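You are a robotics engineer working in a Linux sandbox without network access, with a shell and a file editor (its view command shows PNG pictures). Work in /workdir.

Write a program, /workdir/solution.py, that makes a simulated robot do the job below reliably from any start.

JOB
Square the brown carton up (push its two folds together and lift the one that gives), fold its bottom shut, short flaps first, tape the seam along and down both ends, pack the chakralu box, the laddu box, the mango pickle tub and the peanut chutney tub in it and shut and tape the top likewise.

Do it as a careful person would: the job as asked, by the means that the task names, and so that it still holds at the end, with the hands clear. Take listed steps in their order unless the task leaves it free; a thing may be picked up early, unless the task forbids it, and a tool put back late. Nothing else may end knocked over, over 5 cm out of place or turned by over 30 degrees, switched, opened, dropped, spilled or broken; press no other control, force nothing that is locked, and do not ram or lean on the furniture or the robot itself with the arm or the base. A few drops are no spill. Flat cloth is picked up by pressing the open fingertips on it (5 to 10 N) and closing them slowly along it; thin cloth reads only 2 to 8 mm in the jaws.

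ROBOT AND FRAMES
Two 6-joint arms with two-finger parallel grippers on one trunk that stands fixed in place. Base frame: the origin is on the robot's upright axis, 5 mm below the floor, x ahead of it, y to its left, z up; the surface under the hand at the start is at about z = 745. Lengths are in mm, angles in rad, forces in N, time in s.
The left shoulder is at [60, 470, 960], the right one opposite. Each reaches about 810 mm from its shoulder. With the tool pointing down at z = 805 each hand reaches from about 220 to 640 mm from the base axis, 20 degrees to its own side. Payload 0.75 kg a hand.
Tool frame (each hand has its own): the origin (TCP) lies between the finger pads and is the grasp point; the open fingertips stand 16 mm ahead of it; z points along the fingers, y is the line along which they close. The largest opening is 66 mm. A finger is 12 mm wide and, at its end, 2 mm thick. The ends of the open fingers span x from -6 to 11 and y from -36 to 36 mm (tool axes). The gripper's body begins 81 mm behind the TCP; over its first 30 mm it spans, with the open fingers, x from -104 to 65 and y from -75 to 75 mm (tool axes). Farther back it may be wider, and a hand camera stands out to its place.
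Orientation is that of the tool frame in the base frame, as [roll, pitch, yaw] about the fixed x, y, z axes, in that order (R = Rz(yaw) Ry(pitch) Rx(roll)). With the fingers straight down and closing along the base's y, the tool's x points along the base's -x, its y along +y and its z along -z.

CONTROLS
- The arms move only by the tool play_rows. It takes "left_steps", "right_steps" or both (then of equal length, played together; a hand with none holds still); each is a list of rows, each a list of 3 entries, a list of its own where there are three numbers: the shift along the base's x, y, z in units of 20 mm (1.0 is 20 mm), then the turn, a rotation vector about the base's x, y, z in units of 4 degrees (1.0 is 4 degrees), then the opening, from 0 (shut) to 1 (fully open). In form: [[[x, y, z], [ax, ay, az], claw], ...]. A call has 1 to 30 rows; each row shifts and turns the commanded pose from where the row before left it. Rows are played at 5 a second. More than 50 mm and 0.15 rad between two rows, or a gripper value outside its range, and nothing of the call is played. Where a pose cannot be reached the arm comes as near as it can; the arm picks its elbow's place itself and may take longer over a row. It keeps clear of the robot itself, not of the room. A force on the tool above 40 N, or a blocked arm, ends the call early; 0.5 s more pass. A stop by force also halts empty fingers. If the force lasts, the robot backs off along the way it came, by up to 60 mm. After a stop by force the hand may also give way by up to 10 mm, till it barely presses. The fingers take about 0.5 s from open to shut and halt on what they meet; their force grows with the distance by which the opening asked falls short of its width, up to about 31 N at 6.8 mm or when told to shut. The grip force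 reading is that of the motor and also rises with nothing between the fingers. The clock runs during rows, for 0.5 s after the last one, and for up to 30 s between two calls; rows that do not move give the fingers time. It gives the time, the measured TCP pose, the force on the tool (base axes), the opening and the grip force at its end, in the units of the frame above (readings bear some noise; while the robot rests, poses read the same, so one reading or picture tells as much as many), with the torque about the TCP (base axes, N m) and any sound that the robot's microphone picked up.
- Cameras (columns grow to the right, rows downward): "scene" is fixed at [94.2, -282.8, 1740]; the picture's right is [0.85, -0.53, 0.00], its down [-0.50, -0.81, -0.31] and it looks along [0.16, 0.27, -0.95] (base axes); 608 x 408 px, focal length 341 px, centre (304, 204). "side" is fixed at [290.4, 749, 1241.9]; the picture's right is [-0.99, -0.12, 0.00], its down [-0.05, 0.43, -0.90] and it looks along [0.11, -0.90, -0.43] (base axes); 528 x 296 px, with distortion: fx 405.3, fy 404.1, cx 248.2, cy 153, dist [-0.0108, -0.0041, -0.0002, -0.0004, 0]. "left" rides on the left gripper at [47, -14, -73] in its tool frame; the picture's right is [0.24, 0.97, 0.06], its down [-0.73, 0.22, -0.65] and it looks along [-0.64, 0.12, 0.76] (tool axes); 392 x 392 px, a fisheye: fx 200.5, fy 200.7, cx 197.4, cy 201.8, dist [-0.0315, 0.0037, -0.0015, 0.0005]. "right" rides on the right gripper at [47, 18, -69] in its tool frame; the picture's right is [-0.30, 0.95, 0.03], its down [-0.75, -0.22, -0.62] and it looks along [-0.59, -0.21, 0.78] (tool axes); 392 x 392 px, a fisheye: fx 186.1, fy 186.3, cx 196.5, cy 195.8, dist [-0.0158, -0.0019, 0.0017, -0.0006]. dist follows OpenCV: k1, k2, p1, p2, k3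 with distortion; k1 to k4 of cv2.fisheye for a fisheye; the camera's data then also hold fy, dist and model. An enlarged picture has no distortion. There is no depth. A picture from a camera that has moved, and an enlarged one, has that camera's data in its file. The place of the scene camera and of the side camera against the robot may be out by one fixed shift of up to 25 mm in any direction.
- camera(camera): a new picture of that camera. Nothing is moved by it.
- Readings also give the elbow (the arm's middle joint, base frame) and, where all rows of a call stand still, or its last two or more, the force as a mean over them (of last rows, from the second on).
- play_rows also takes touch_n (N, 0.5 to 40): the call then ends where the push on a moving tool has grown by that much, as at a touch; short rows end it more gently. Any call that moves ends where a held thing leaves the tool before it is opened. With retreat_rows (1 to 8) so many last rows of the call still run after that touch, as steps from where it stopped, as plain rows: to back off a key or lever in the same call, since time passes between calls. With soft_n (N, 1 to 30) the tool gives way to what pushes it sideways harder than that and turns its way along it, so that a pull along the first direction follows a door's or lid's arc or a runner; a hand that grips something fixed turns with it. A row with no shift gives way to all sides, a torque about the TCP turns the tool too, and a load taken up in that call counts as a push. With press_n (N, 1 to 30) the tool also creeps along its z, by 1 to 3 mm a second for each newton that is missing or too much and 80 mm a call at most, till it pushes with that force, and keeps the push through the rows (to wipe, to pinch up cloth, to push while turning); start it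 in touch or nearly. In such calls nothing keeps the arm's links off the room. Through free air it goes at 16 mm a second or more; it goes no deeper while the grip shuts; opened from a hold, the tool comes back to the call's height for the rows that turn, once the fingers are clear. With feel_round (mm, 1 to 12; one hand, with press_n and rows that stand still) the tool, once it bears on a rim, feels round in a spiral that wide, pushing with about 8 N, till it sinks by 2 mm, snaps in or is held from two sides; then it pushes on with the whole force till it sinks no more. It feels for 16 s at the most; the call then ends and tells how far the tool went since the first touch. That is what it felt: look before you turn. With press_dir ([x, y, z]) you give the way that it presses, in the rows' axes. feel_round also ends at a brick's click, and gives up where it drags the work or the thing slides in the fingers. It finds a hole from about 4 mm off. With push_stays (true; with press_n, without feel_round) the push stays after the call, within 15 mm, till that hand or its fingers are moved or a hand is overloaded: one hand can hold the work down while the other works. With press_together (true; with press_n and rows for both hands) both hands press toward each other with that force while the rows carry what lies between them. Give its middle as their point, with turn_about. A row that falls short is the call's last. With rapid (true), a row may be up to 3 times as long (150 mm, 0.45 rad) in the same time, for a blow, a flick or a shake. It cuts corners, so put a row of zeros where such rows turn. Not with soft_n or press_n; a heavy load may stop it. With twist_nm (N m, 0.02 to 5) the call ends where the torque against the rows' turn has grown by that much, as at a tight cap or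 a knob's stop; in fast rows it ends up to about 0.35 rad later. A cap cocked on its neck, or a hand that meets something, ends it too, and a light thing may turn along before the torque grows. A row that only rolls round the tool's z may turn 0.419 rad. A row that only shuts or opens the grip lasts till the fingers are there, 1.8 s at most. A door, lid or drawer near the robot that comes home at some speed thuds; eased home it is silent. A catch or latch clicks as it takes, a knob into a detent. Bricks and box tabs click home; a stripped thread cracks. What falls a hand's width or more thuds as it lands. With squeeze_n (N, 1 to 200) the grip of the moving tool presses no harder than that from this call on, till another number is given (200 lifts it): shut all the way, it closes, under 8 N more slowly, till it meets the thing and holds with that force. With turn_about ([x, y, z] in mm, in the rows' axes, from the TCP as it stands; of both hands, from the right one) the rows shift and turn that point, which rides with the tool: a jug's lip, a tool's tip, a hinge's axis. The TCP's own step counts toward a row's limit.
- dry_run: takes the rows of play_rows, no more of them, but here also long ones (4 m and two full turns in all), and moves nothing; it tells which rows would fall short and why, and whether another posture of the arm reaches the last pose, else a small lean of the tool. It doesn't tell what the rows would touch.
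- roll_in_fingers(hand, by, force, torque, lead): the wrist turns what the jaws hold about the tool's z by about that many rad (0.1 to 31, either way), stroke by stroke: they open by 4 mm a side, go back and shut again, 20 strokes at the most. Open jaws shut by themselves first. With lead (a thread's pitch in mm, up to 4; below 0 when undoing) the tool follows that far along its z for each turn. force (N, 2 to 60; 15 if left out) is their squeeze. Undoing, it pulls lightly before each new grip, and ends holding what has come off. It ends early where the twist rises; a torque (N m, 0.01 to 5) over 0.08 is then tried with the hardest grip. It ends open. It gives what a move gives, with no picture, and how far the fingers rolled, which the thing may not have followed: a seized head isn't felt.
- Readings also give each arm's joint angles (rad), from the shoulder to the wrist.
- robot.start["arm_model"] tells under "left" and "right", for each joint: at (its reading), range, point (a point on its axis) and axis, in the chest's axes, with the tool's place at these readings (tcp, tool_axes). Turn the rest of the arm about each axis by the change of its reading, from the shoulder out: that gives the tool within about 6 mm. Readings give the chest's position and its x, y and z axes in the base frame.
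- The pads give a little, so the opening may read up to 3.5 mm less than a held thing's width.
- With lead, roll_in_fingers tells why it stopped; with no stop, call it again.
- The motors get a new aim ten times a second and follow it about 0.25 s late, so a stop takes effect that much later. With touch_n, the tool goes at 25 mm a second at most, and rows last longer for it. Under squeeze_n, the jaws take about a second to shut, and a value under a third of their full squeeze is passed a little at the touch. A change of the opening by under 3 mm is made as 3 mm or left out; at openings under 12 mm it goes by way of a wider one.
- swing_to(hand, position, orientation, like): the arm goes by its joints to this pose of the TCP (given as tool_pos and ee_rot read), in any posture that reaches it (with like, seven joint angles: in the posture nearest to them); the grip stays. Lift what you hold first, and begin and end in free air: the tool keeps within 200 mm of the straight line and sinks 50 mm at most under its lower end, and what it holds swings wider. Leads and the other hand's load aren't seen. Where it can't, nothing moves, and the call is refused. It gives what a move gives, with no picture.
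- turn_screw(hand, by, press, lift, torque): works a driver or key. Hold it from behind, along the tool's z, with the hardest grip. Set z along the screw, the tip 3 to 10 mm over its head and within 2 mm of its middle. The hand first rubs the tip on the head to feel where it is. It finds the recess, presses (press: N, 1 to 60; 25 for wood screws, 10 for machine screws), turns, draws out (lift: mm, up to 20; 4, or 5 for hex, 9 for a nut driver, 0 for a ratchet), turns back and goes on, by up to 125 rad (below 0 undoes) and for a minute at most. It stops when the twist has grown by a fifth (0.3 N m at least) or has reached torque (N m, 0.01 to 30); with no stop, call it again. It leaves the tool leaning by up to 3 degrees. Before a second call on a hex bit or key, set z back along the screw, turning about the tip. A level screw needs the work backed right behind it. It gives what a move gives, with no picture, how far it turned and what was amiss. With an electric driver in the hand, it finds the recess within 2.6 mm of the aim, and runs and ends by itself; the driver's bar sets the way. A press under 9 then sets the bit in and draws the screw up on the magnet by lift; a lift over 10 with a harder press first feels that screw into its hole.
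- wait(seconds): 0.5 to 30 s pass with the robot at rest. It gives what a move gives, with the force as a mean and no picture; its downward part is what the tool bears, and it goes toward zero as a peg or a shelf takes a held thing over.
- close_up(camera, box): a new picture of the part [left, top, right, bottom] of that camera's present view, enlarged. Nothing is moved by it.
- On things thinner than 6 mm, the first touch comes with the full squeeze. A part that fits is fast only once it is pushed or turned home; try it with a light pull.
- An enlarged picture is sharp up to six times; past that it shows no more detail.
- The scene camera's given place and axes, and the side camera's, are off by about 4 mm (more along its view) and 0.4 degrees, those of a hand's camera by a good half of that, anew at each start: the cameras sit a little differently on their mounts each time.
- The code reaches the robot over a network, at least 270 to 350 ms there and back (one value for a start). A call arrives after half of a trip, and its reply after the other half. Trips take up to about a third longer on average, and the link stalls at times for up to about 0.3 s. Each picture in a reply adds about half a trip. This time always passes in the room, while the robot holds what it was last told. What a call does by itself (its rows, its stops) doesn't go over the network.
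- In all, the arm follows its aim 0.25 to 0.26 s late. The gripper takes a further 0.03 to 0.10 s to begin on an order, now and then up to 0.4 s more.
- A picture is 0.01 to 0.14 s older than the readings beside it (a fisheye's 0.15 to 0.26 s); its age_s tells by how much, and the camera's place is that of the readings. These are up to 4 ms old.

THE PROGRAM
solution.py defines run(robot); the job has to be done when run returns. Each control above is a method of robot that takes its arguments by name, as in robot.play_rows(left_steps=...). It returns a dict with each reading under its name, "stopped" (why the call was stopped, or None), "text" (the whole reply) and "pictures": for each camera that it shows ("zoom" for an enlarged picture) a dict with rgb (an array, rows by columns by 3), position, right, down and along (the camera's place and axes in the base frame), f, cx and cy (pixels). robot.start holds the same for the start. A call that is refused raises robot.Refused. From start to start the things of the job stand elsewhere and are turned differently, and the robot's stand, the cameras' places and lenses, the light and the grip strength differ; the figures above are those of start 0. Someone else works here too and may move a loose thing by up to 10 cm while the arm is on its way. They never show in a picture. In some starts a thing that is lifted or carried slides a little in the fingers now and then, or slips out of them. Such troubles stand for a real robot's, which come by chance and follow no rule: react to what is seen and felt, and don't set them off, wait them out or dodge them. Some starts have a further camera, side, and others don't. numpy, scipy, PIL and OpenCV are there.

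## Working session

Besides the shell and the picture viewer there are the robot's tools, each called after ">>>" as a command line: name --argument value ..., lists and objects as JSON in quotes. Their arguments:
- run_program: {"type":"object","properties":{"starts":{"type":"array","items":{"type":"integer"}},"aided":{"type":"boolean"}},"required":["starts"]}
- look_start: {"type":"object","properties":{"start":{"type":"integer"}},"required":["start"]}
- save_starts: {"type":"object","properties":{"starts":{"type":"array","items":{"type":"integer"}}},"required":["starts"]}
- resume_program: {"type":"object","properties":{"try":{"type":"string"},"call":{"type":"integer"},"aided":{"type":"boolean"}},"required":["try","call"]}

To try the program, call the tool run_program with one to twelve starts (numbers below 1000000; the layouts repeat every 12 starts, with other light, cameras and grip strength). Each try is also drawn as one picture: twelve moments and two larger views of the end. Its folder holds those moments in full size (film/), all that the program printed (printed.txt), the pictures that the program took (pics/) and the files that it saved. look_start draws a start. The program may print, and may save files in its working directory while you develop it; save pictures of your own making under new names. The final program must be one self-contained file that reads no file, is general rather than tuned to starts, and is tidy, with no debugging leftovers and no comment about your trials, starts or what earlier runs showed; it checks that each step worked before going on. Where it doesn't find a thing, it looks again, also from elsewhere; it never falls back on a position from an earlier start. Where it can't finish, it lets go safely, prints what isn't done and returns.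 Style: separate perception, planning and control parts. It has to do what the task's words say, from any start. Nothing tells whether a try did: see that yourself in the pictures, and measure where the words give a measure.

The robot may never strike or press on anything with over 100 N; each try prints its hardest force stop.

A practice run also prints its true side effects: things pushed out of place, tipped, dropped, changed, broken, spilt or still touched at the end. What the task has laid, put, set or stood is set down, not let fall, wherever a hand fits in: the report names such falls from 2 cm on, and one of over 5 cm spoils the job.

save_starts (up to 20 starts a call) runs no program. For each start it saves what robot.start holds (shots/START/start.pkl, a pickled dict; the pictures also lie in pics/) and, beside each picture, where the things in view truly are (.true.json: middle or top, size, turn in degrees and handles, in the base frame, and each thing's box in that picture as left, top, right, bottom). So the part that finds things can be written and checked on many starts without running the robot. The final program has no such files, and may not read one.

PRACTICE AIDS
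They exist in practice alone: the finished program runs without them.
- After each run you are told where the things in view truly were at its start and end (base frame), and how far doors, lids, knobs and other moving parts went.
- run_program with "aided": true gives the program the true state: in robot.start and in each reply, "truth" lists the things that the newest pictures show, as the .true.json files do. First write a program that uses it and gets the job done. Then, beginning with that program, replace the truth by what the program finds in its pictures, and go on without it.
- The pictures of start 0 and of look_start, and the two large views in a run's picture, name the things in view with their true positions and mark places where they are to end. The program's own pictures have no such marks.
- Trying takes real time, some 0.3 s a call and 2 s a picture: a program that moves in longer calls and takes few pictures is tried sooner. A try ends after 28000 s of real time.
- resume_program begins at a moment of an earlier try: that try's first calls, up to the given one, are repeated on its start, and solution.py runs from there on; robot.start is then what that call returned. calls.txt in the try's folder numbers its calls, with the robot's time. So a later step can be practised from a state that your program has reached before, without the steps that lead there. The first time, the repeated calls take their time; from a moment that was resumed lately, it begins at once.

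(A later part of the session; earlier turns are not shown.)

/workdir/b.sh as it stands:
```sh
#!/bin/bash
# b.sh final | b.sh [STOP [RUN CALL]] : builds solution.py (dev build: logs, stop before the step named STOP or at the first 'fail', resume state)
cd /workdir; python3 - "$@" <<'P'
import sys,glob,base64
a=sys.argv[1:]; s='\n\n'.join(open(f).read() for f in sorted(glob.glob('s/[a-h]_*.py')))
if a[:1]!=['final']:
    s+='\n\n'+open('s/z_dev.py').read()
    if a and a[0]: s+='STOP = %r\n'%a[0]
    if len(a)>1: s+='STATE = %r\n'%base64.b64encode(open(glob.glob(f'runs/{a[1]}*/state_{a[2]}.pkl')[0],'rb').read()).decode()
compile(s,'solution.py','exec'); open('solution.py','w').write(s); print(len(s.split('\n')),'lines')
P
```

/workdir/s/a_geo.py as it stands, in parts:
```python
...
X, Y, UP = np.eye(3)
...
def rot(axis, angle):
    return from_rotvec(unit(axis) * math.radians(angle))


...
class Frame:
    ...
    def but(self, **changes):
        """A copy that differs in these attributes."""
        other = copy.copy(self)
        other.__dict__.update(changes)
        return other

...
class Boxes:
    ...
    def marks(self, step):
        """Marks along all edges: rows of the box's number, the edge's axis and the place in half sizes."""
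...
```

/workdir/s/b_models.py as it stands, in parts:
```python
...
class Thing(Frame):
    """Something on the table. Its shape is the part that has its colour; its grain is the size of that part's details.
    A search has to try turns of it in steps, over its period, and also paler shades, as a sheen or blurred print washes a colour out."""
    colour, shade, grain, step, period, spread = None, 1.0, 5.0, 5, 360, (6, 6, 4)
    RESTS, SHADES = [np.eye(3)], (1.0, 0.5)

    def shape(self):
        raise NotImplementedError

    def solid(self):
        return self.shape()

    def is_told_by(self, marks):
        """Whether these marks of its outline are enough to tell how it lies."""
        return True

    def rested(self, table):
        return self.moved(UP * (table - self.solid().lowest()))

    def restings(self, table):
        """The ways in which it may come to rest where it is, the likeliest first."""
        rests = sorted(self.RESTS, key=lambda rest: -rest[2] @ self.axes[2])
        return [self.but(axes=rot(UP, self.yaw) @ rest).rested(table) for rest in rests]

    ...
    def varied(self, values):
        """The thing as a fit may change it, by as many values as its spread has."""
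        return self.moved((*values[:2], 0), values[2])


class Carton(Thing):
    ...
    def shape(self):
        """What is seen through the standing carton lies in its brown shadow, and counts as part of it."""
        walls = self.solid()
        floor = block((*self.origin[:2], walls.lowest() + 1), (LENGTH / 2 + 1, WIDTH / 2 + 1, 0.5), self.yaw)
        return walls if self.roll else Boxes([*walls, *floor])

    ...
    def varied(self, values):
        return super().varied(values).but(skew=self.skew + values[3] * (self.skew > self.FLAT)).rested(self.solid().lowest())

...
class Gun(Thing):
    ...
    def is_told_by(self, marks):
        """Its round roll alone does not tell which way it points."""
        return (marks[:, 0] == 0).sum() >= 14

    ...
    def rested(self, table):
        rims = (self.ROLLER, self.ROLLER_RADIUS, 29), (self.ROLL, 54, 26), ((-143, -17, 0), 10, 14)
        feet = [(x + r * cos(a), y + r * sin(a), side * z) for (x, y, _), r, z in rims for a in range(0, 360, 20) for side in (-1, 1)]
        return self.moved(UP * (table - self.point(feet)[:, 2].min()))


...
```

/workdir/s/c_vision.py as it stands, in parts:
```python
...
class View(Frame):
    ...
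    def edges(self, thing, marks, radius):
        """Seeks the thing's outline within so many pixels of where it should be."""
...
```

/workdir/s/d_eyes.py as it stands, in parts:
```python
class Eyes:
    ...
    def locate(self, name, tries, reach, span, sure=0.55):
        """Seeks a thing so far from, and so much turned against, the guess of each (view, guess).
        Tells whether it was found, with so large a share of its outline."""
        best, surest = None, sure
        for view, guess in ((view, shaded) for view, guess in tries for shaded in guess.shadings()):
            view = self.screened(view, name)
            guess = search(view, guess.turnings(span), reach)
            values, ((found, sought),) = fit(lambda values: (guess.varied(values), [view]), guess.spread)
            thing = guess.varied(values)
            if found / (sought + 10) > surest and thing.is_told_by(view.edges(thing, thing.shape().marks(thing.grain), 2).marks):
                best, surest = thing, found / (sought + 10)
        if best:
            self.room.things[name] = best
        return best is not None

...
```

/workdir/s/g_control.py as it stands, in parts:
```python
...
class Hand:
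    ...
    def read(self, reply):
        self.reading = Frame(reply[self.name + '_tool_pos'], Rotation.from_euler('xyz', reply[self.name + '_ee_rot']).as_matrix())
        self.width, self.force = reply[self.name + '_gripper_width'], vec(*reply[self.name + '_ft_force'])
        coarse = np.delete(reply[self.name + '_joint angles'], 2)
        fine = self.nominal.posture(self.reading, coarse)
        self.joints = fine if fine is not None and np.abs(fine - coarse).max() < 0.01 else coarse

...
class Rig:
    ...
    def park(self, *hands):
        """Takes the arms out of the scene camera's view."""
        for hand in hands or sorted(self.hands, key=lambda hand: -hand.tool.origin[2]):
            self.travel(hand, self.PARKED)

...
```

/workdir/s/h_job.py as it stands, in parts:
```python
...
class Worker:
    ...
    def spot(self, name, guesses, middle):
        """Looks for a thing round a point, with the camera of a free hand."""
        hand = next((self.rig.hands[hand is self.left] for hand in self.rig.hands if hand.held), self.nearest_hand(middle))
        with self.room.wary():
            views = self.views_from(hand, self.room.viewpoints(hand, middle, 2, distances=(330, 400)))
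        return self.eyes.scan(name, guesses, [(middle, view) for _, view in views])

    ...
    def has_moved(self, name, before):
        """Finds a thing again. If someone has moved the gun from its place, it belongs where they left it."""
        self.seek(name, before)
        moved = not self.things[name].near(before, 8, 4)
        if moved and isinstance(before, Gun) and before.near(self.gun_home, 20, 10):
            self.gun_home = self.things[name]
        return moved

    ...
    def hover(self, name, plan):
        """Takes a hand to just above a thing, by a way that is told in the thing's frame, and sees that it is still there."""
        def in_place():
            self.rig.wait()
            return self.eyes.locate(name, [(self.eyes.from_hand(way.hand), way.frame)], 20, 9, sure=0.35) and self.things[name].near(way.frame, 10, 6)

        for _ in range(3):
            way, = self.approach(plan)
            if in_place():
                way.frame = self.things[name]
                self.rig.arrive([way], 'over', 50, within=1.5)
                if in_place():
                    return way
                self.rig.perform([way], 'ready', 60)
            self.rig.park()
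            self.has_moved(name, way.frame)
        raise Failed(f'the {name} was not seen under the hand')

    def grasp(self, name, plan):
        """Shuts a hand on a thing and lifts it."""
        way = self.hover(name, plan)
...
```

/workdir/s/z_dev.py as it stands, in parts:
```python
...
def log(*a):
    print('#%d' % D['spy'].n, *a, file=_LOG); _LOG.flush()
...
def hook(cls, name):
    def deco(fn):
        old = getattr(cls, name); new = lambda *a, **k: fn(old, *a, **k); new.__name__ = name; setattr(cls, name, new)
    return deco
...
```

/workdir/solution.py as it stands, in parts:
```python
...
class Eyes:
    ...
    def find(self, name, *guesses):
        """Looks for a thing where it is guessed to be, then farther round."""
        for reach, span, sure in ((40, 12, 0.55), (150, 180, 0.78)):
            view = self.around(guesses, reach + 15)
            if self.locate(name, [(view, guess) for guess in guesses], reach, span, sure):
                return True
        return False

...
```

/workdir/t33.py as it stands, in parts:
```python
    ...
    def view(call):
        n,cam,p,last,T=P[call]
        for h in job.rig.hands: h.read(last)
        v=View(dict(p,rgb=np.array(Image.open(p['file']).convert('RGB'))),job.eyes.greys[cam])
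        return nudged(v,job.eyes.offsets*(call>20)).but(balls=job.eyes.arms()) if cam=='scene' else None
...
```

```bash
cd /workdir && python3 - <<'E'
def sub(f,a,b):
    s=open(f).read(); assert s.count(a)==1,(f,a,s.count(a)); open(f,'w').write(s.replace(a,b))
sub('s/b_models.py',"    colour, shade, grain, step, period, spread = None, 1.0, 5.0, 5, 360, (6, 6, 4)\n","    colour, shade, doubt, grain, step, period, spread = None, 1.0, 0.0, 5.0, 5, 360, (6, 6, 4)\n")
sub('s/b_models.py','''        """The ways in which it may come to rest where it is, the likeliest first."""''','''        """The ways in which it may come to rest where it is, the likeliest first.
        As a part of it can look the same in several of them, the others are doubted: they have to fit clearly better."""''')
sub('s/b_models.py',"        return [self.but(axes=rot(UP, self.yaw) @ rest).rested(table) for rest in rests]","        return [self.but(axes=rot(UP, self.yaw) @ rest, doubt=0.12 * (rest is not rests[0])).rested(table) for rest in rests]")
sub('s/d_eyes.py',"        best, surest = None, sure\n","        best, surest = None, 0.0\n")
sub('s/d_eyes.py','''            thing = guess.varied(values)
            if found / (sought + 10) > surest and thing.is_told_by(view.edges(thing, thing.shape().marks(thing.grain), 2).marks):
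                best, surest = thing, found / (sought + 10)
''','''            thing, share = guess.varied(values), found / (sought + 10)
            if share > max(sure, surest + thing.doubt) and thing.is_told_by(view.edges(thing, thing.shape().marks(thing.grain), 2).marks):
                best, surest = thing, share - thing.doubt
''')
sub('s/h_job.py','''            self.rig.park()
            self.has_moved(name, way.frame)
''','''            self.rig.park()
            if not self.has_moved(name, way.frame) and isinstance(way.frame, Gun):  # the cameras disagree
                self.spot(name, way.frame.restings(self.room.table), way.frame.origin)
            if self.things[name].lies_flat != way.frame.lies_flat:
                break
''')
E
diff -r old/s_110 s; cat both.sh; timeout 560 ./both.sh fk.py; grep -cE "FAILED|Trying" /tmp/a.txt /tmp/b.txt; tail -n 4 /tmp/a.txt /tmp/b.txt | cut -c1-200
```

```text
diff -r old/s_110/b_models.py s/b_models.py
22c22
<     colour, shade, grain, step, period, spread = None, 1.0, 5.0, 5, 360, (6, 6, 4)
---
>     colour, shade, doubt, grain, step, period, spread = None, 1.0, 0.0, 5.0, 5, 360, (6, 6, 4)
39c39,40
<         """The ways in which it may come to rest where it is, the likeliest first."""
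---
>         """The ways in which it may come to rest where it is, the likeliest first.
>         As a part of it can look the same in several of them, the others are doubted: they have to fit clearly better."""
41c42
<         return [self.but(axes=rot(UP, self.yaw) @ rest).rested(table) for rest in rests]
---
>         return [self.but(axes=rot(UP, self.yaw) @ rest, doubt=0.12 * (rest is not rests[0])).rested(table) for rest in rests]
diff -r old/s_110/d_eyes.py s/d_eyes.py
37c37
<         best, surest = None, sure
---
>         best, surest = None, 0.0
42,44c42,44
<             thing = guess.varied(values)
<             if found / (sought + 10) > surest and thing.is_told_by(view.edges(thing, thing.shape().marks(thing.grain), 2).marks):
<                 best, surest = thing, found / (sought + 10)
---
>             thing, share = guess.varied(values), found / (sought + 10)
>             if share > max(sure, surest + thing.doubt) and thing.is_told_by(view.edges(thing, thing.shape().marks(thing.grain), 2).marks):
>                 best, surest = thing, share - thing.doubt
diff -r old/s_110/h_job.py s/h_job.py
130c130,133
<             self.has_moved(name, way.frame)
---
>             if not self.has_moved(name, way.frame) and isinstance(way.frame, Gun):  # the cameras disagree
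>                 self.spot(name, way.frame.restings(self.room.table), way.frame.origin)
>             if self.things[name].lies_flat != way.frame.lies_flat:
>                 break
#!/bin/bash
(timeout 570 python3 $@ 0 1 2 3 4 5 > /tmp/a.txt 2>&1 & timeout 570 python3 $@ 6 7 8 9 10 11 > /tmp/b.txt 2>&1; wait); cat /tmp/a.txt /tmp/b.txt | cut -c1-200 | sed 's/np.float64//g'
== layout 0
   shifted laddu box [318. 220.] [318. 280.] 0 for square the carton up
   shifted peanut chutney tub [ 361. -332.] [ 391. -384.] 0 for square the carton up
    calls 574 robot time 1898 cpu 16
== layout 1
   shifted laddu box [387. 285.] [387. 345.] 0 for square the carton up
   shifted tape gun [ 700. -401.] [ 700. -401.] 15 for tape the bottom
   shifted peanut chutney tub [ 375. -293.] [ 375. -443.] 0 for tape the bottom
   shifted tape gun [ 700. -401.] [ 700. -401.] -15 for put the tape gun back
    calls 627 robot time 2007 cpu 22
== layout 2
   shifted chakralu box [386. 256.] [446. 360.] 0 for square the carton up
    calls 551 robot time 1852 cpu 16
== layout 3
   shifted laddu box [ 302. -395.] [ 302. -485.] 0 for square the carton up
   shifted laddu box [ 302. -485.] [ 302. -485.] 15 for pack the laddu box
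   shifted peanut chutney tub [530. 184.] [590. 184.] 0 for pack the peanut chutney tub
    calls 641 robot time 2064 cpu 19
== layout 4
   shifted chakralu box [255. 243.] [345. 399.] 0 for square the carton up
   shifted tape gun [ 542. -364.] [ 568. -379.] 30 for tape the bottom
   shifted tape gun [ 568. -379.] [ 542. -364.] -30 for put the tape gun back
    calls 610 robot time 1976 cpu 62
== layout 5
   shifted chakralu box [428. 282.] [428. 402.] 0 for square the carton up
   shifted tape gun [ 726. -307.] [ 700. -292.] -30 for tape the bottom
   tape the bottom ['over', 'reach'] r {'carton': 4} ease 0.35 [ 421. -110.] -58 0 3s
   shifted mango pickle tub [ 372. -268.] [ 372. -388.] 0 for tape the bottom
   shifted peanut chutney tub [ 465. -295.] [ 465. -385.] 0 for tape the bottom
   shifted chakralu box [428. 402.] [428. 402.] -15 for pack the chakralu box
   shifted tape gun [ 700. -292.] [ 726. -307.] 30 for put the tape gun back
    calls 658 robot time 2080 cpu 38
== layout 6
   shifted chakralu box [493. 277.] [538. 355.] 0 for square the carton up
   shifted tape gun [ 550. -310.] [ 670. -310.] 0 for square the carton up
   shifted mango pickle tub [ 349. -254.] [ 499. -514.] 0 for square the carton up
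   shifted tape gun [ 670. -310.] [ 550. -310.] 0 for put the tape gun back
    calls 639 robot time 2044 cpu 20
== layout 7
   shifted chakralu box [352. 273.] [397. 351.] 0 for square the carton up
   shifted mango pickle tub [484. 275.] [510. 290.] 0 for pack the mango pickle tub
    calls 611 robot time 2013 cpu 16
== layout 8
   shifted peanut chutney tub [ 447. -258.] [ 447. -378.] 0 for square the carton up
   shifted tape gun [ 678. -332.] [ 704. -347.] 30 for tape the bottom
   shifted tape gun [ 704. -347.] [ 678. -332.] -30 for put the tape gun back
    calls 600 robot time 1944 cpu 58
== layout 9
   shifted chakralu box [312. 256.] [372. 360.] 0 for square the carton up
   shifted tape gun [ 560. -366.] [ 605. -444.] 0 for tape the bottom
   shifted tape gun [ 605. -444.] [ 560. -366.] 0 for put the tape gun back
    calls 596 robot time 1959 cpu 55
== layout 10
   shifted peanut chutney tub [ 430. -307.] [ 534. -367.] 0 for square the carton up
   shifted chakralu box [413. 253.] [413. 313.] 0 for turn the carton over
    calls 593 robot time 1942 cpu 19
== layout 11
   shifted laddu box [435. 315.] [461. 330.] 0 for square the carton up
   shifted mango pickle tub [ 531. -264.] [ 609. -309.] 0 for square the carton up
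   shifted tape gun [ 482. -432.] [ 482. -432.] -15 for tape the bottom
   shifted tape gun [ 482. -432.] [ 512. -432.] 0 for tape the top
   shifted tape gun [ 512. -432.] [ 482. -432.] 15 for put the tape gun back
    calls 645 robot time 2030 cpu 27
/tmp/a.txt:0
/tmp/b.txt:0
==> /tmp/a.txt <==
   shifted peanut chutney tub [ 465. -295.] [ 465. -385.] 0 for tape the bottom
   shifted chakralu box [428. 402.] [428. 402.] -15 for pack the chakralu box
   shifted tape gun [ 700. -292.] [ 726. -307.] 30 for put the tape gun back
    calls 658 robot time 2080 cpu 38

==> /tmp/b.txt <==
   shifted tape gun [ 482. -432.] [ 482. -432.] -15 for tape the bottom
   shifted tape gun [ 482. -432.] [ 512. -432.] 0 for tape the top
   shifted tape gun [ 512. -432.] [ 482. -432.] 15 for put the tape gun back
    calls 645 robot time 2030 cpu 27
```

```bash
cd /workdir && ./b.sh && cat >> solution.py <<'E'
@hook(Job, 'attempt')
def _(old, job, title, *a):
    if title.startswith('turn the carton'):
        g = job.things['tape gun']; log('BELIEF', g.origin, g.axes[2])
        job.eyes.find('tape gun', g.restings(job.room.table)[-1]); g = job.things['tape gun']; log('WRONG BELIEF', g.origin, g.axes[2])
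        del job.todo[1:-1]
        return True
    r = old(job, title, *a)
    if 'tape gun' in job.things: log('gun up', job.things['tape gun'].axes[2])
    return r
E
```

```text
2240 lines
```

>>> run_program --starts '[141]'

```text
start 141: the program ran to its end; ended at 1298 s after 477 calls; force stops 0; side effects: none; picture: runs/111_start141/film.png
truly, at the start (base frame, mm): chakralu box middle [312.0, 256.0, 755.0], turned 34.0 degrees; brown carton inside top [293.0, 57.0, 813.0], turned -89.0 degrees; laddu box middle [430.0, 250.0, 754.0], turned 27.0 degrees; mango pickle tub middle [353.0, -395.0, 754.0], turned -113.0 degrees; peanut chutney tub middle [242.0, -296.0, 754.0], turned -69.0 degrees; brown carton back wall middle [341.0, -92.0, 746.0], turned to 178.0 degrees (shut 90.0, open 0.0); brown carton right wall middle [342.0, -127.0, 739.0], turned to 2.0 degrees (shut 90.0, open 0.0); brown carton back bottom flap middle [252.0, -94.0, 746.0], turned to 0.0 degrees (shut 90.0, open 0.0); brown carton back top flap middle [430.0, -90.0, 746.0], turned to 0.0 degrees (shut 90.0, open 0.0); brown carton right bottom flap middle [257.0, -129.0, 739.0], turned to -0.0 degrees (shut 90.0, open 0.0); brown carton right top flap middle [427.0, -125.0, 739.0], turned to -0.0 degrees (shut 90.0, open 0.0); brown carton left wall middle [336.0, 93.0, 743.0], turned to 2.0 degrees (shut 90.0, open 0.0); brown carton front bottom flap middle [248.0, 56.0, 737.0], turned to 0.0 degrees (shut 90.0, open 0.0); brown carton left bottom flap middle [252.0, 91.0, 743.0], turned to 0.0 degrees (shut 90.0, open 0.0); brown carton front top flap middle [426.0, 60.0, 737.0], turned to 0.0 degrees (shut 90.0, open 0.0); brown carton left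 top flap middle [421.0, 95.0, 743.0], turned to 0.0 degrees (shut 90.0, open 0.0)
truly, at the end (base frame, mm): brown carton middle [345.0, -159.0, 861.0], turned -59.0 degrees; chakralu box middle [374.0, 361.0, 755.0], turned 34.0 degrees; brown carton inside top [411.0, -119.0, 906.0], turned -59.0 degrees; laddu box middle [430.0, 250.0, 754.0], turned 27.0 degrees; mango pickle tub middle [353.0, -395.0, 754.0], turned -113.0 degrees; peanut chutney tub middle [242.0, -296.0, 754.0], turned -69.0 degrees
truly, parts that move: brown carton back wall turns from 90 (shut) to 0 (open) degrees: 178 at the start, 45 to 178 on the way, 89.8 at the end; brown carton right wall turns from 90 (shut) to 0 (open) degrees: 2 at the start, 2 to 135 on the way, 90.2 at the end; brown carton back bottom flap turns from 90 (shut) to 0 (open) degrees: 0 at the start, 0 to 90.5 on the way, 90.3 at the end; brown carton back top flap turns from 90 (shut) to 0 (open) degrees: 0 at the start, -0.9 to 4.2 on the way, 1.4 at the end; brown carton right bottom flap turns from 90 (shut) to 0 (open) degrees: -0 at the start, -0 to 132.1 on the way, 90 at the end; brown carton right top flap turns from 90 (shut) to 0 (open) degrees: -0 at the start, -0 to -0 on the way, 0 at the end; brown carton left wall turns from 90 (shut) to 0 (open) degrees: 2 at the start, 2 to 135 on the way, 90.2 at the end; brown carton front bottom flap turns from 90 (shut) to 0 (open) degrees: 0 at the start, -1.1 to 90.3 on the way, 90.2 at the end
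The carton is packed and taped.
```

```bash
cd /workdir && grep -n "gun up\|!!" runs/111_start141/log.txt; awk '/BELIEF/{p=1} p' runs/111_start141/log.txt | cut -c1-170 | head -70
```

```text
19:#128 gun up [0. 0. 1.]
45:#188 gun up [0. 0. 1.]
62:#240 gun up [0. 0. 1.]
72:#261 gun up [0. 0. 1.]
79:#288 gun up [0. 0. 1.]
153:#406 gun up [0. 0. 1.]
163:#423 !! Trying to put the tape gun back: the right hand has no room or reach for shifting.
169:#452 !! Trying to put the tape gun back: the tape gun was not seen under the hand.
180:#477 gun up [0. 0. 1.]
181:#477 !! The carton is packed and taped.
#406 BELIEF [ 618.7 -437.5  766. ] [0. 0. 1.]
#407   see tape [ 594.3 -461.3  766. ] -45.0 [33, 46] r40
#407 WRONG BELIEF [ 594.3 -461.3  766. ] [ 0.  0. -1.]
#407 == put the tape gun back t 1118.3 wall 1028 cpu 85
#414  at ['press', 'carry', 'leave'] r  0.35 l  0.35
#415      press r [ 11.1 -15.8  -0.6] F28 w66 l [-3.3  0.3 -0.3] F29 w66
#416      carry r [ 11.7 -16.6  -0.7] F24 w66 l [-3.4 -0.4 -0.2] F7 w66
#417      leave r [ 2.1  0.4 -0.9] F16 w66 l [ 0.1  0.5 -0.5] F12 w66
#418   see carton [ 418.5 -115.1  863.5] -57.5 roll 0 skew 89 [143, 185] r40
#423 !! Trying to put the tape gun back: the right hand has no room or reach for shifting.
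#428   see carton [ 418.4 -115.2  863.5] -57.5 roll 0 skew 89 [135, 184] r40
#432  at ['over', 'reach', 'lift'] r  0.35
#434   see tape gun NOT FOUND [46, 166] r20
#437   see tape [ 590.3 -457.6  766. ] -45.2 [50, 54] r40
#452   see tape [ 614.2 -438.3  766. ] -45.2 [116, 140] r260
#452 !! Trying to put the tape gun back: the tape gun was not seen under the hand.
#457   see carton [ 418.5 -115.2  863.5] -57.5 roll 0 skew 89 [135, 184] r40
#462  at ['over', 'reach', 'lift'] r  0.35
#464   see tape [ 614.7 -436.8  766. ] -45.1 [88, 103] r20
#465      over r [ 1.3  0.  -0.4] F5 w46
#467   see tape [ 614.9 -436.7  766. ] -45.3 [81, 100] r20
#468      reach r [ 1.2  0.2 -0.6] F6 w46
#471      lift r [ 0.3 -0.5 -2.6] F6 w22
#472      carry r [ 0.9 -1.7 -2. ] F16 w22
#475      leave r [ 0.1  1.1 -0.1] F7 w46
#477   see tape [ 568.3 -357.7  766. ] -44.3 [87, 116] r40
#477 gun up [0. 0. 1.]
#477 !! The carton is packed and taped.
#477 == end t 1297.2 wall 1189
```

```bash
cd /workdir && ./b.sh final && cp solution.py old/solution_112.py && cp -r s old/s_112
```

```text
2082 lines
```

>>> run_program --starts '[144,145,146,147,148,149,150,151,152,153,154,155]'

```text
start 144: the program ran to its end; ended at 2453 s after 910 calls; force stops 0; side effects: none; picture: runs/112_start144/film.png
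truly, at the start (base frame, mm): brown carton middle [362.0, -12.0, 747.0], turned -93.0 degrees; chakralu box middle [543.0, 200.0, 763.0], turned 178.0 degrees; brown carton inside top [317.0, -10.0, 824.0], turned -93.0 degrees; laddu box middle [318.0, 220.0, 762.0], turned -150.0 degrees; mango pickle tub middle [238.0, -368.0, 765.0], turned -81.0 degrees; peanut chutney tub middle [361.0, -332.0, 765.0], turned -88.0 degrees; brown carton left wall middle [363.0, 23.0, 753.0], turned to 2.0 degrees (shut 90.0, open 0.0); brown carton left bottom flap middle [279.0, 27.0, 753.0], turned to 0.0 degrees (shut 90.0, open 0.0); brown carton front bottom flap middle [273.0, -8.0, 747.0], turned to 0.0 degrees (shut 90.0, open 0.0); brown carton left top flap middle [448.0, 19.0, 753.0], turned to 0.0 degrees (shut 90.0, open 0.0); brown carton front top flap middle [451.0, -16.0, 747.0], turned to 0.0 degrees (shut 90.0, open 0.0); brown carton back wall middle [355.0, -162.0, 756.0], turned to 178.0 degrees (shut 90.0, open 0.0); brown carton back bottom flap middle [266.0, -157.0, 756.0], turned to 0.0 degrees (shut 90.0, open 0.0); brown carton back top flap middle [443.0, -166.0, 756.0], turned to 0.0 degrees (shut 90.0, open 0.0); red tape gun middle [429.0, -516.0, 774.0], turned -39.0 degrees
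truly, at the end (base frame, mm): brown carton middle [467.0, -131.0, 797.0], turned -53.0 degrees; chakralu box middle [477.0, -214.0, 770.0], turned -142.0 degrees; brown carton inside top [406.0, -177.0, 753.0], turned -53.0 degrees; laddu box middle [399.0, -106.0, 769.0], turned -143.0 degrees; mango pickle tub middle [433.0, -157.0, 768.0], turned 162.0 degrees; peanut chutney tub middle [371.0, -201.0, 768.0], turned 97.0 degrees; red tape gun middle [427.0, -510.0, 774.0], turned -41.0 degrees; brown carton back wall middle [346.0, -225.0, 797.0], turned to 91.0 degrees (shut 90.0, open 0.0); brown carton back top flap middle [377.0, -202.0, 848.0], turned to 90.2 degrees (shut 90.0, open 0.0); brown carton right top flap middle [451.0, -237.0, 844.0], turned to 90.0 degrees (shut 90.0, open 0.0); brown carton right wall middle [474.0, -267.0, 797.0], turned to 89.0 degrees (shut 90.0, open 0.0)
truly, parts that move: brown carton left wall turns from 90 (shut) to 0 (open) degrees: 2 at the start, 2 to 135 on the way, 89 at the end; brown carton left bottom flap turns from 90 (shut) to 0 (open) degrees: 0 at the start, 0 to 125.2 on the way, 89.7 at the end; brown carton front bottom flap turns from 90 (shut) to 0 (open) degrees: 0 at the start, -0.7 to 90.3 on the way, 90 at the end; brown carton left top flap turns from 90 (shut) to 0 (open) degrees: 0 at the start, 0 to 123.9 on the way, 90 at the end; brown carton front top flap turns from 90 (shut) to 0 (open) degrees: 0 at the start, -1.2 to 90.6 on the way, 90.3 at the end; brown carton back wall turns from 90 (shut) to 0 (open) degrees: 178 at the start, 45 to 178 on the way, 91 at the end; brown carton back bottom flap turns from 90 (shut) to 0 (open) degrees: 0 at the start, 0 to 90.6 on the way, 90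 at the end; brown carton back top flap turns from 90 (shut) to 0 (open) degrees: 0 at the start, -0.3 to 90.3 on the way, 90.2 at the end
Trying to pack the peanut chutney tub: the peanut chutney tub lies outside the carton.
Trying to pack the peanut chutney tub: the right hand has no room or reach for shifting.
Trying to tape the top: an arm did not get where it was sent.
Trying to tape the top: an arm did not get where it was sent.
The carton is packed and taped.

start 145: the program crashed; ended at 970 s after 367 calls; force stops 0; side effects: parcel back bottom is still touched; parcel front bottom is still touched; parcel gun is still touched; picture: runs/112_start145/film.png
truly, at the start (base frame, mm): chakralu box middle [590.0, 280.0, 756.0], turned -1.0 degrees; brown carton inside top [370.0, 77.0, 815.0], turned -104.0 degrees; laddu box middle [387.0, 285.0, 755.0], turned 2.0 degrees; mango pickle tub middle [445.0, -371.0, 756.0], turned -57.0 degrees; peanut chutney tub middle [375.0, -293.0, 756.0], turned -87.0 degrees; brown carton back bottom flap middle [292.0, -58.0, 747.0], turned to 0.0 degrees (shut 90.0, open 0.0); brown carton right bottom flap middle [288.0, -93.0, 740.0], turned to -0.0 degrees (shut 90.0, open 0.0); brown carton back wall middle [378.0, -79.0, 747.0], turned to 178.0 degrees (shut 90.0, open 0.0); brown carton right wall middle [370.0, -114.0, 740.0], turned to 2.0 degrees (shut 90.0, open 0.0); brown carton left bottom flap middle [339.0, 120.0, 744.0], turned to 0.0 degrees (shut 90.0, open 0.0); brown carton left wall middle [422.0, 101.0, 744.0], turned to 2.0 degrees (shut 90.0, open 0.0); brown carton front bottom flap middle [327.0, 87.0, 738.0], turned to 0.0 degrees (shut 90.0, open 0.0); brown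 carton back top flap middle [465.0, -100.0, 747.0], turned to 0.0 degrees (shut 90.0, open 0.0); brown carton right top flap middle [453.0, -133.0, 740.0], turned to -0.0 degrees (shut 90.0, open 0.0); brown carton left top flap middle [505.0, 81.0, 744.0], turned to 0.0 degrees (shut 90.0, open 0.0); brown carton front top flap middle [500.0, 45.0, 738.0], turned to 0.0 degrees (shut 90.0, open 0.0)
truly, at the end (base frame, mm): brown carton middle [352.0, -228.0, 863.0], turned -52.0 degrees; chakralu box middle [590.0, 280.0, 756.0], turned -1.0 degrees; brown carton inside top [413.0, -181.0, 907.0], turned -52.0 degrees; laddu box middle [434.0, 362.0, 755.0], turned 2.0 degrees; mango pickle tub middle [445.0, -371.0, 756.0], turned -57.0 degrees; peanut chutney tub middle [378.0, -443.0, 756.0], turned -87.0 degrees; brown carton left bottom flap middle [368.0, -122.0, 909.0], turned to 90.0 degrees (shut 90.0, open 0.0); red tape gun middle [592.0, -402.0, 931.0], turned 127.0 degrees; brown carton left wall middle [345.0, -92.0, 863.0], turned to 90.0 degrees (shut 90.0, open 0.0); brown carton back bottom flap middle [444.0, -157.0, 913.0], turned to 90.3 degrees (shut 90.0, open 0.0); brown carton front bottom flap middle [383.0, -204.0, 913.0], turned to 90.3 degrees (shut 90.0, open 0.0); brown carton back wall middle [474.0, -134.0, 863.0], turned to 90.0 degrees (shut 90.0, open 0.0); brown carton left top flap middle [345.0, -92.0, 778.0], turned to 0.0 degrees (shut 90.0, open 0.0); brown carton right bottom flap middle [458.0, -239.0, 909.0], turned to 90.0 degrees (shut 90.0, open 0.0); brown carton back top flap middle [473.0, -134.0, 774.0], turned to 0.8 degrees (shut 90.0, open 0.0); brown carton front top flap middle [353.0, -228.0, 774.0],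 turned to 0.7 degrees (shut 90.0, open 0.0)
truly, parts that move: brown carton back bottom flap turns from 90 (shut) to 0 (open) degrees: 0 at the start, 0 to 90.6 on the way, 90.3 at the end; brown carton right bottom flap turns from 90 (shut) to 0 (open) degrees: -0 at the start, -0 to 131.9 on the way, 90 at the end; brown carton back wall turns from 90 (shut) to 0 (open) degrees: 178 at the start, 45 to 178 on the way, 90 at the end; brown carton right wall turns from 90 (shut) to 0 (open) degrees: 2 at the start, 2 to 135 on the way, 89.9 at the end; brown carton left bottom flap turns from 90 (shut) to 0 (open) degrees: 0 at the start, 0 to 125.6 on the way, 90 at the end; brown carton left wall turns from 90 (shut) to 0 (open) degrees: 2 at the start, 2 to 135 on the way, 90 at the end; brown carton front bottom flap turns from 90 (shut) to 0 (open) degrees: 0 at the start, -0.5 to 90.3 on the way, 90.3 at the end; brown carton back top flap turns from 90 (shut) to 0 (open) degrees: 0 at the start, -0.3 to 3.6 on the way, 0.8 at the end
Traceback (most recent call last):
  File "solution.py", line 2081, in run
    Job(robot).do()
    ~~~~~~~~~~~~~^^
  File "solution.py", line 1805, in do
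    while self.todo and self.attempt(*self.todo[0]):
                        ~~~~~~~~~~~~^^^^^^^^^^^^^^^
  File "solution.py", line 1817, in attempt
    step(*arguments)
    ~~~~^^^^^^^^^^^^
  File "solution.py", line 2030, in tape
    self.lay_tape()
    ~~~~~~~~~~~~~^^
  File "solution.py", line 1996, in lay_tape
    self.right.held = self.eyes.held_gun(self.right)
                      ~~~~~~~~~~~~~~~~~~^^^^^^^^^^^^
  File "solution.py", line 790, in held_gun
    values, ((found, sought),) = fit(lambda values: (tool.outer(seated(values)), [view]), (3, 1, 3, 0.5, 8, 1), (24, 12, 6, 3))
                                 ~~~^^^^^^^^^^^^^^^^^^^^^^^^^^^^^^^^^^^^^^^^^^^^^^^^^^^^^^^^^^^^^^^^^^^^^^^^^^^^^^^^^^^^^^^^^^^
  File "solution.py", line 620, in fit
    edges = [view.edges(thing, marks, radius) for view in views]
             ~~~~~~~~~~^^^^^^^^^^^^^^^^^^^^^^
  File "solution.py", line 554, in edges
    marks, points, out = self.outline(shape, marks)
                         ~~~~~~~~~~~~^^^^^^^^^^^^^^
  File "solution.py", line 543, in outline
    points = shape.at(marks)
  File "solution.py", line 173, in at
    return self.centres[number] + np.einsum('nij,nj->ni', self.axes[number], marks[:, 2:] * self.halves[number])
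           ~~~~~~~~~~~~^^^^^^^^
IndexError: index 13 is out of bounds for axis 0 with size 13

start 146: the program ran to its end; ended at 2043 s after 749 calls; force stops 0; side effects: none; picture: runs/112_start146/film.png
truly, at the start (base frame, mm): chakralu box middle [386.0, 256.0, 759.0], turned -31.0 degrees; brown carton inside top [393.0, 54.0, 819.0], turned -82.0 degrees; laddu box middle [482.0, 213.0, 758.0], turned 0.0 degrees; mango pickle tub middle [313.0, -324.0, 760.0], turned -91.0 degrees; peanut chutney tub middle [239.0, -401.0, 760.0], turned -112.0 degrees; brown carton right bottom flap middle [380.0, -135.0, 745.0], turned to -0.0 degrees (shut 90.0, open 0.0); brown carton back bottom flap middle [371.0, -101.0, 752.0], turned to 0.0 degrees (shut 90.0, open 0.0); brown carton right wall middle [464.0, -123.0, 745.0], turned to 2.0 degrees (shut 90.0, open 0.0); brown carton back wall middle [459.0, -88.0, 752.0], turned to 178.0 degrees (shut 90.0, open 0.0); brown carton right top flap middle [548.0, -110.0, 745.0], turned to -0.0 degrees (shut 90.0, open 0.0); brown carton left bottom flap middle [348.0, 83.0, 749.0], turned to 0.0 degrees (shut 90.0, open 0.0); brown carton back top flap middle [547.0, -75.0, 752.0], turned to 0.0 degrees (shut 90.0, open 0.0); brown carton front bottom flap middle [349.0, 48.0, 743.0], turned to 0.0 degrees (shut 90.0, open 0.0); brown carton left wall middle [432.0, 95.0, 749.0], turned to 2.0 degrees (shut 90.0, open 0.0); red tape gun middle [419.0, -451.0, 770.0], turned 74.0 degrees; brown carton left top flap middle [516.0, 108.0, 749.0], turned to 0.0 degrees (shut 90.0, open 0.0)
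truly, at the end (base frame, mm): brown carton middle [475.0, -130.0, 793.0], turned -52.0 degrees; chakralu box middle [485.0, -213.0, 766.0], turned 38.0 degrees; brown carton inside top [415.0, -177.0, 749.0], turned -52.0 degrees; laddu box middle [403.0, -104.0, 765.0], turned -142.0 degrees; mango pickle tub middle [446.0, -151.0, 764.0], turned -116.0 degrees; peanut chutney tub middle [386.0, -200.0, 764.0], turned -43.0 degrees; red tape gun middle [426.0, -451.0, 770.0], turned 73.0 degrees; brown carton back wall middle [354.0, -224.0, 793.0], turned to 90.1 degrees (shut 90.0, open 0.0); brown carton back top flap middle [384.0, -201.0, 844.0], turned to 90.2 degrees (shut 90.0, open 0.0); brown carton right top flap middle [460.0, -235.0, 840.0], turned to 90.0 degrees (shut 90.0, open 0.0)
truly, parts that move: brown carton right bottom flap turns from 90 (shut) to 0 (open) degrees: -0 at the start, -0 to 130.6 on the way, 89.7 at the end; brown carton back bottom flap turns from 90 (shut) to 0 (open) degrees: 0 at the start, 0 to 90.5 on the way, 90 at the end; brown carton right wall turns from 90 (shut) to 0 (open) degrees: 2 at the start, 2 to 135 on the way, 89.9 at the end; brown carton back wall turns from 90 (shut) to 0 (open) degrees: 178 at the start, 45 to 178 on the way, 90.1 at the end; brown carton right top flap turns from 90 (shut) to 0 (open) degrees: -0 at the start, -0.6 to 127.5 on the way, 90 at the end; brown carton left bottom flap turns from 90 (shut) to 0 (open) degrees: 0 at the start, 0 to 125.9 on the way, 89.7 at the end; brown carton back top flap turns from 90 (shut) to 0 (open) degrees: 0 at the start, -0.2 to 90.3 on the way, 90.2 at the end; brown carton front bottom flap turns from 90 (shut) to 0 (open) degrees: 0 at the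 start, -1.1 to 90.3 on the way, 90 at the end
The carton is packed and taped.

start 147: the program ran to its end; ended at 2244 s after 821 calls; force stops 0; side effects: none; picture: runs/112_start147/film.png
truly, at the start (base frame, mm): brown carton middle [403.0, -88.0, 738.0], turned -111.0 degrees; chakralu box middle [324.0, 263.0, 754.0], turned -19.0 degrees; brown carton inside top [361.0, -72.0, 815.0], turned -111.0 degrees; laddu box middle [302.0, -395.0, 753.0], turned -170.0 degrees; mango pickle tub middle [228.0, -347.0, 755.0], turned -100.0 degrees; peanut chutney tub middle [530.0, 184.0, 755.0], turned -77.0 degrees; brown carton left bottom flap middle [336.0, -25.0, 744.0], turned to 0.0 degrees (shut 90.0, open 0.0); brown carton back wall middle [349.0, -228.0, 747.0], turned to 178.0 degrees (shut 90.0, open 0.0); brown carton front bottom flap middle [320.0, -56.0, 738.0], turned to 0.0 degrees (shut 90.0, open 0.0); brown carton left wall middle [415.0, -55.0, 744.0], turned to 2.0 degrees (shut 90.0, open 0.0); brown carton back bottom flap middle [266.0, -196.0, 747.0], turned to 0.0 degrees (shut 90.0, open 0.0); brown carton back top flap middle [432.0, -260.0, 747.0], turned to 0.0 degrees (shut 90.0, open 0.0); brown carton right bottom flap middle [257.0, -230.0, 741.0], turned to -0.0 degrees (shut 90.0, open 0.0); brown carton left top flap middle [495.0, -86.0, 744.0], turned to 0.0 degrees (shut 90.0, open 0.0); brown carton front top flap middle [486.0, -120.0, 738.0], turned to 0.0 degrees (shut 90.0, open 0.0); red tape gun middle [537.0, -444.0, 765.0], turned 44.0 degrees
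truly, at the end (base frame, mm): brown carton middle [467.0, -131.0, 789.0], turned -52.0 degrees; chakralu box middle [477.0, -214.0, 762.0], turned 37.0 degrees; brown carton inside top [406.0, -178.0, 744.0], turned -52.0 degrees; laddu box middle [392.0, -102.0, 761.0], turned -141.0 degrees; mango pickle tub middle [436.0, -154.0, 759.0], turned 145.0 degrees; peanut chutney tub middle [386.0, -202.0, 759.0], turned -120.0 degrees; brown carton back wall middle [346.0, -226.0, 789.0], turned to 90.1 degrees (shut 90.0, open 0.0); brown carton back top flap middle [376.0, -202.0, 839.0], turned to 90.2 degrees (shut 90.0, open 0.0); brown carton right top flap middle [452.0, -236.0, 835.0], turned to 90.0 degrees (shut 90.0, open 0.0); brown carton right wall middle [475.0, -267.0, 789.0], turned to 89.9 degrees (shut 90.0, open 0.0)
truly, parts that move: brown carton left bottom flap turns from 90 (shut) to 0 (open) degrees: 0 at the start, 0 to 126.2 on the way, 89.7 at the end; brown carton back wall turns from 90 (shut) to 0 (open) degrees: 178 at the start, 45 to 178 on the way, 90.1 at the end; brown carton front bottom flap turns from 90 (shut) to 0 (open) degrees: 0 at the start, -0.8 to 90.3 on the way, 90 at the end; brown carton left wall turns from 90 (shut) to 0 (open) degrees: 2 at the start, 2 to 135 on the way, 89.9 at the end; brown carton back bottom flap turns from 90 (shut) to 0 (open) degrees: 0 at the start, 0 to 90.6 on the way, 90 at the end; brown carton back top flap turns from 90 (shut) to 0 (open) degrees: 0 at the start, -1.3 to 90.3 on the way, 90.2 at the end; brown carton right bottom flap turns from 90 (shut) to 0 (open) degrees: -0 at the start, -0 to 131.1 on the way, 89.7 at the end; brown carton left top flap turns from 90 (shut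) to 0 (open) degrees: 0 at the start, -0.2 to 127.5 on the way, 90 at the end
The carton is packed and taped.

start 148: the program ran to its end; ended at 2332 s after 858 calls; force stops 0; side effects: none; picture: runs/112_start148/film.png
truly, at the start (base frame, mm): chakralu box middle [255.0, 243.0, 757.0], turned 15.0 degrees; brown carton inside top [346.0, 40.0, 817.0], turned -73.0 degrees; laddu box middle [404.0, 298.0, 756.0], turned -2.0 degrees; mango pickle tub middle [225.0, -286.0, 758.0], turned -56.0 degrees; peanut chutney tub middle [243.0, -365.0, 758.0], turned -86.0 degrees; brown carton back bottom flap middle [348.0, -116.0, 749.0], turned to 0.0 degrees (shut 90.0, open 0.0); brown carton right bottom flap middle [362.0, -148.0, 743.0], turned to -0.0 degrees (shut 90.0, open 0.0); brown carton back wall middle [433.0, -90.0, 749.0], turned to 178.0 degrees (shut 90.0, open 0.0); brown carton right wall middle [443.0, -124.0, 743.0], turned to 2.0 degrees (shut 90.0, open 0.0); brown carton front bottom flap middle [304.0, 27.0, 740.0], turned to 0.0 degrees (shut 90.0, open 0.0); brown carton left bottom flap middle [297.0, 62.0, 747.0], turned to 0.0 degrees (shut 90.0, open 0.0); brown carton back top flap middle [518.0, -64.0, 749.0], turned to 0.0 degrees (shut 90.0, open 0.0); brown carton right top flap middle [524.0, -99.0, 743.0], turned to -0.0 degrees (shut 90.0, open 0.0); brown carton left wall middle [379.0, 87.0, 747.0], turned to 2.0 degrees (shut 90.0, open 0.0); brown carton front top flap middle [474.0, 79.0, 740.0], turned to 0.0 degrees (shut 90.0, open 0.0); brown carton left top flap middle [460.0, 112.0, 747.0], turned to 0.0 degrees (shut 90.0, open 0.0)
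truly, at the end (base frame, mm): brown carton middle [491.0, -73.0, 791.0], turned -58.0 degrees; chakralu box middle [492.0, -160.0, 765.0], turned 32.0 degrees; brown carton inside top [426.0, -114.0, 746.0], turned -58.0 degrees; laddu box middle [421.0, -40.0, 764.0], turned 33.0 degrees; mango pickle tub middle [460.0, -93.0, 761.0], turned -177.0 degrees; peanut chutney tub middle [398.0, -131.0, 761.0], turned -29.0 degrees
truly, parts that move: brown carton back bottom flap turns from 90 (shut) to 0 (open) degrees: 0 at the start, 0 to 90.6 on the way, 90 at the end; brown carton right bottom flap turns from 90 (shut) to 0 (open) degrees: -0 at the start, -0 to 130.7 on the way, 89.7 at the end; brown carton back wall turns from 90 (shut) to 0 (open) degrees: 178 at the start, 45 to 178 on the way, 90 at the end; brown carton right wall turns from 90 (shut) to 0 (open) degrees: 2 at the start, 2 to 135 on the way, 90 at the end; brown carton front bottom flap turns from 90 (shut) to 0 (open) degrees: 0 at the start, -0.3 to 90.3 on the way, 90 at the end; brown carton left bottom flap turns from 90 (shut) to 0 (open) degrees: 0 at the start, 0 to 121.1 on the way, 89.7 at the end; brown carton back top flap turns from 90 (shut) to 0 (open) degrees: 0 at the start, 0 to 90.3 on the way, 90.2 at the end; brown carton right top flap turns from 90 (shut) to 0 (open) degrees: -0 at the start, -0.4 to 128.6 on the way, 90 at the end
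Trying to pack the laddu box: stopped in row 6 (left hand): the held thing left the tool; the commanded pose is now the measured one.
The carton is packed and taped.

start 149: the program ran to its end; ended at 2302 s after 891 calls; force stops 0; side effects: none; picture: runs/112_start149/film.png
truly, at the start (base frame, mm): brown carton middle [466.0, 83.0, 740.0], turned -80.0 degrees; chakralu box middle [428.0, 282.0, 758.0], turned -16.0 degrees; brown carton inside top [422.0, 76.0, 817.0], turned -80.0 degrees; laddu box middle [561.0, 305.0, 757.0], turned 19.0 degrees; mango pickle tub middle [372.0, -268.0, 757.0], turned -38.0 degrees; peanut chutney tub middle [465.0, -295.0, 757.0], turned -96.0 degrees; brown carton back bottom flap middle [404.0, -79.0, 749.0], turned to 0.0 degrees (shut 90.0, open 0.0); brown carton right bottom flap middle [413.0, -113.0, 742.0], turned to -0.0 degrees (shut 90.0, open 0.0); brown carton left bottom flap middle [377.0, 104.0, 746.0], turned to 0.0 degrees (shut 90.0, open 0.0); brown carton back wall middle [491.0, -65.0, 749.0], turned to 178.0 degrees (shut 90.0, open 0.0); brown carton left wall middle [461.0, 118.0, 746.0], turned to 2.0 degrees (shut 90.0, open 0.0); brown carton front bottom flap middle [379.0, 68.0, 740.0], turned to 0.0 degrees (shut 90.0, open 0.0); brown carton left top flap middle [544.0, 132.0, 746.0], turned to 0.0 degrees (shut 90.0, open 0.0); brown carton front top flap middle [554.0, 98.0, 740.0], turned to 0.0 degrees (shut 90.0, open 0.0); brown carton back top flap middle [579.0, -50.0, 749.0], turned to 0.0 degrees (shut 90.0, open 0.0)
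truly, at the end (base frame, mm): brown carton middle [485.0, -75.0, 790.0], turned -58.0 degrees; chakralu box middle [483.0, -164.0, 765.0], turned 31.0 degrees; brown carton inside top [420.0, -116.0, 746.0], turned -58.0 degrees; laddu box middle [412.0, -42.0, 764.0], turned 31.0 degrees; mango pickle tub middle [453.0, -93.0, 761.0], turned -70.0 degrees; peanut chutney tub middle [388.0, -136.0, 761.0], turned 90.0 degrees
truly, parts that move: brown carton back bottom flap turns from 90 (shut) to 0 (open) degrees: 0 at the start, 0 to 90.6 on the way, 90 at the end; brown carton right bottom flap turns from 90 (shut) to 0 (open) degrees: -0 at the start, -0 to 132.8 on the way, 89.7 at the end; brown carton left bottom flap turns from 90 (shut) to 0 (open) degrees: 0 at the start, 0 to 124.2 on the way, 89.7 at the end; brown carton back wall turns from 90 (shut) to 0 (open) degrees: 178 at the start, 45 to 178 on the way, 90.1 at the end; brown carton left wall turns from 90 (shut) to 0 (open) degrees: 2 at the start, 2 to 135 on the way, 89.9 at the end; brown carton front bottom flap turns from 90 (shut) to 0 (open) degrees: 0 at the start, -0.8 to 90.3 on the way, 90 at the end; brown carton left top flap turns from 90 (shut) to 0 (open) degrees: 0 at the start, 0 to 126.1 on the way, 90 at the end; brown carton front top flap turns from 90 (shut) to 0 (open) degrees: 0 at the start, -0.9 to 90.6 on the way, 90.3 at the end
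Trying to tape the bottom: stopped in row 9 (right hand): the held thing left the tool; the commanded pose is now the measured one.
The carton is packed and taped.

start 150: the program ran to its end; ended at 2295 s after 836 calls; force stops 0; side effects: none; picture: runs/112_start150/film.png
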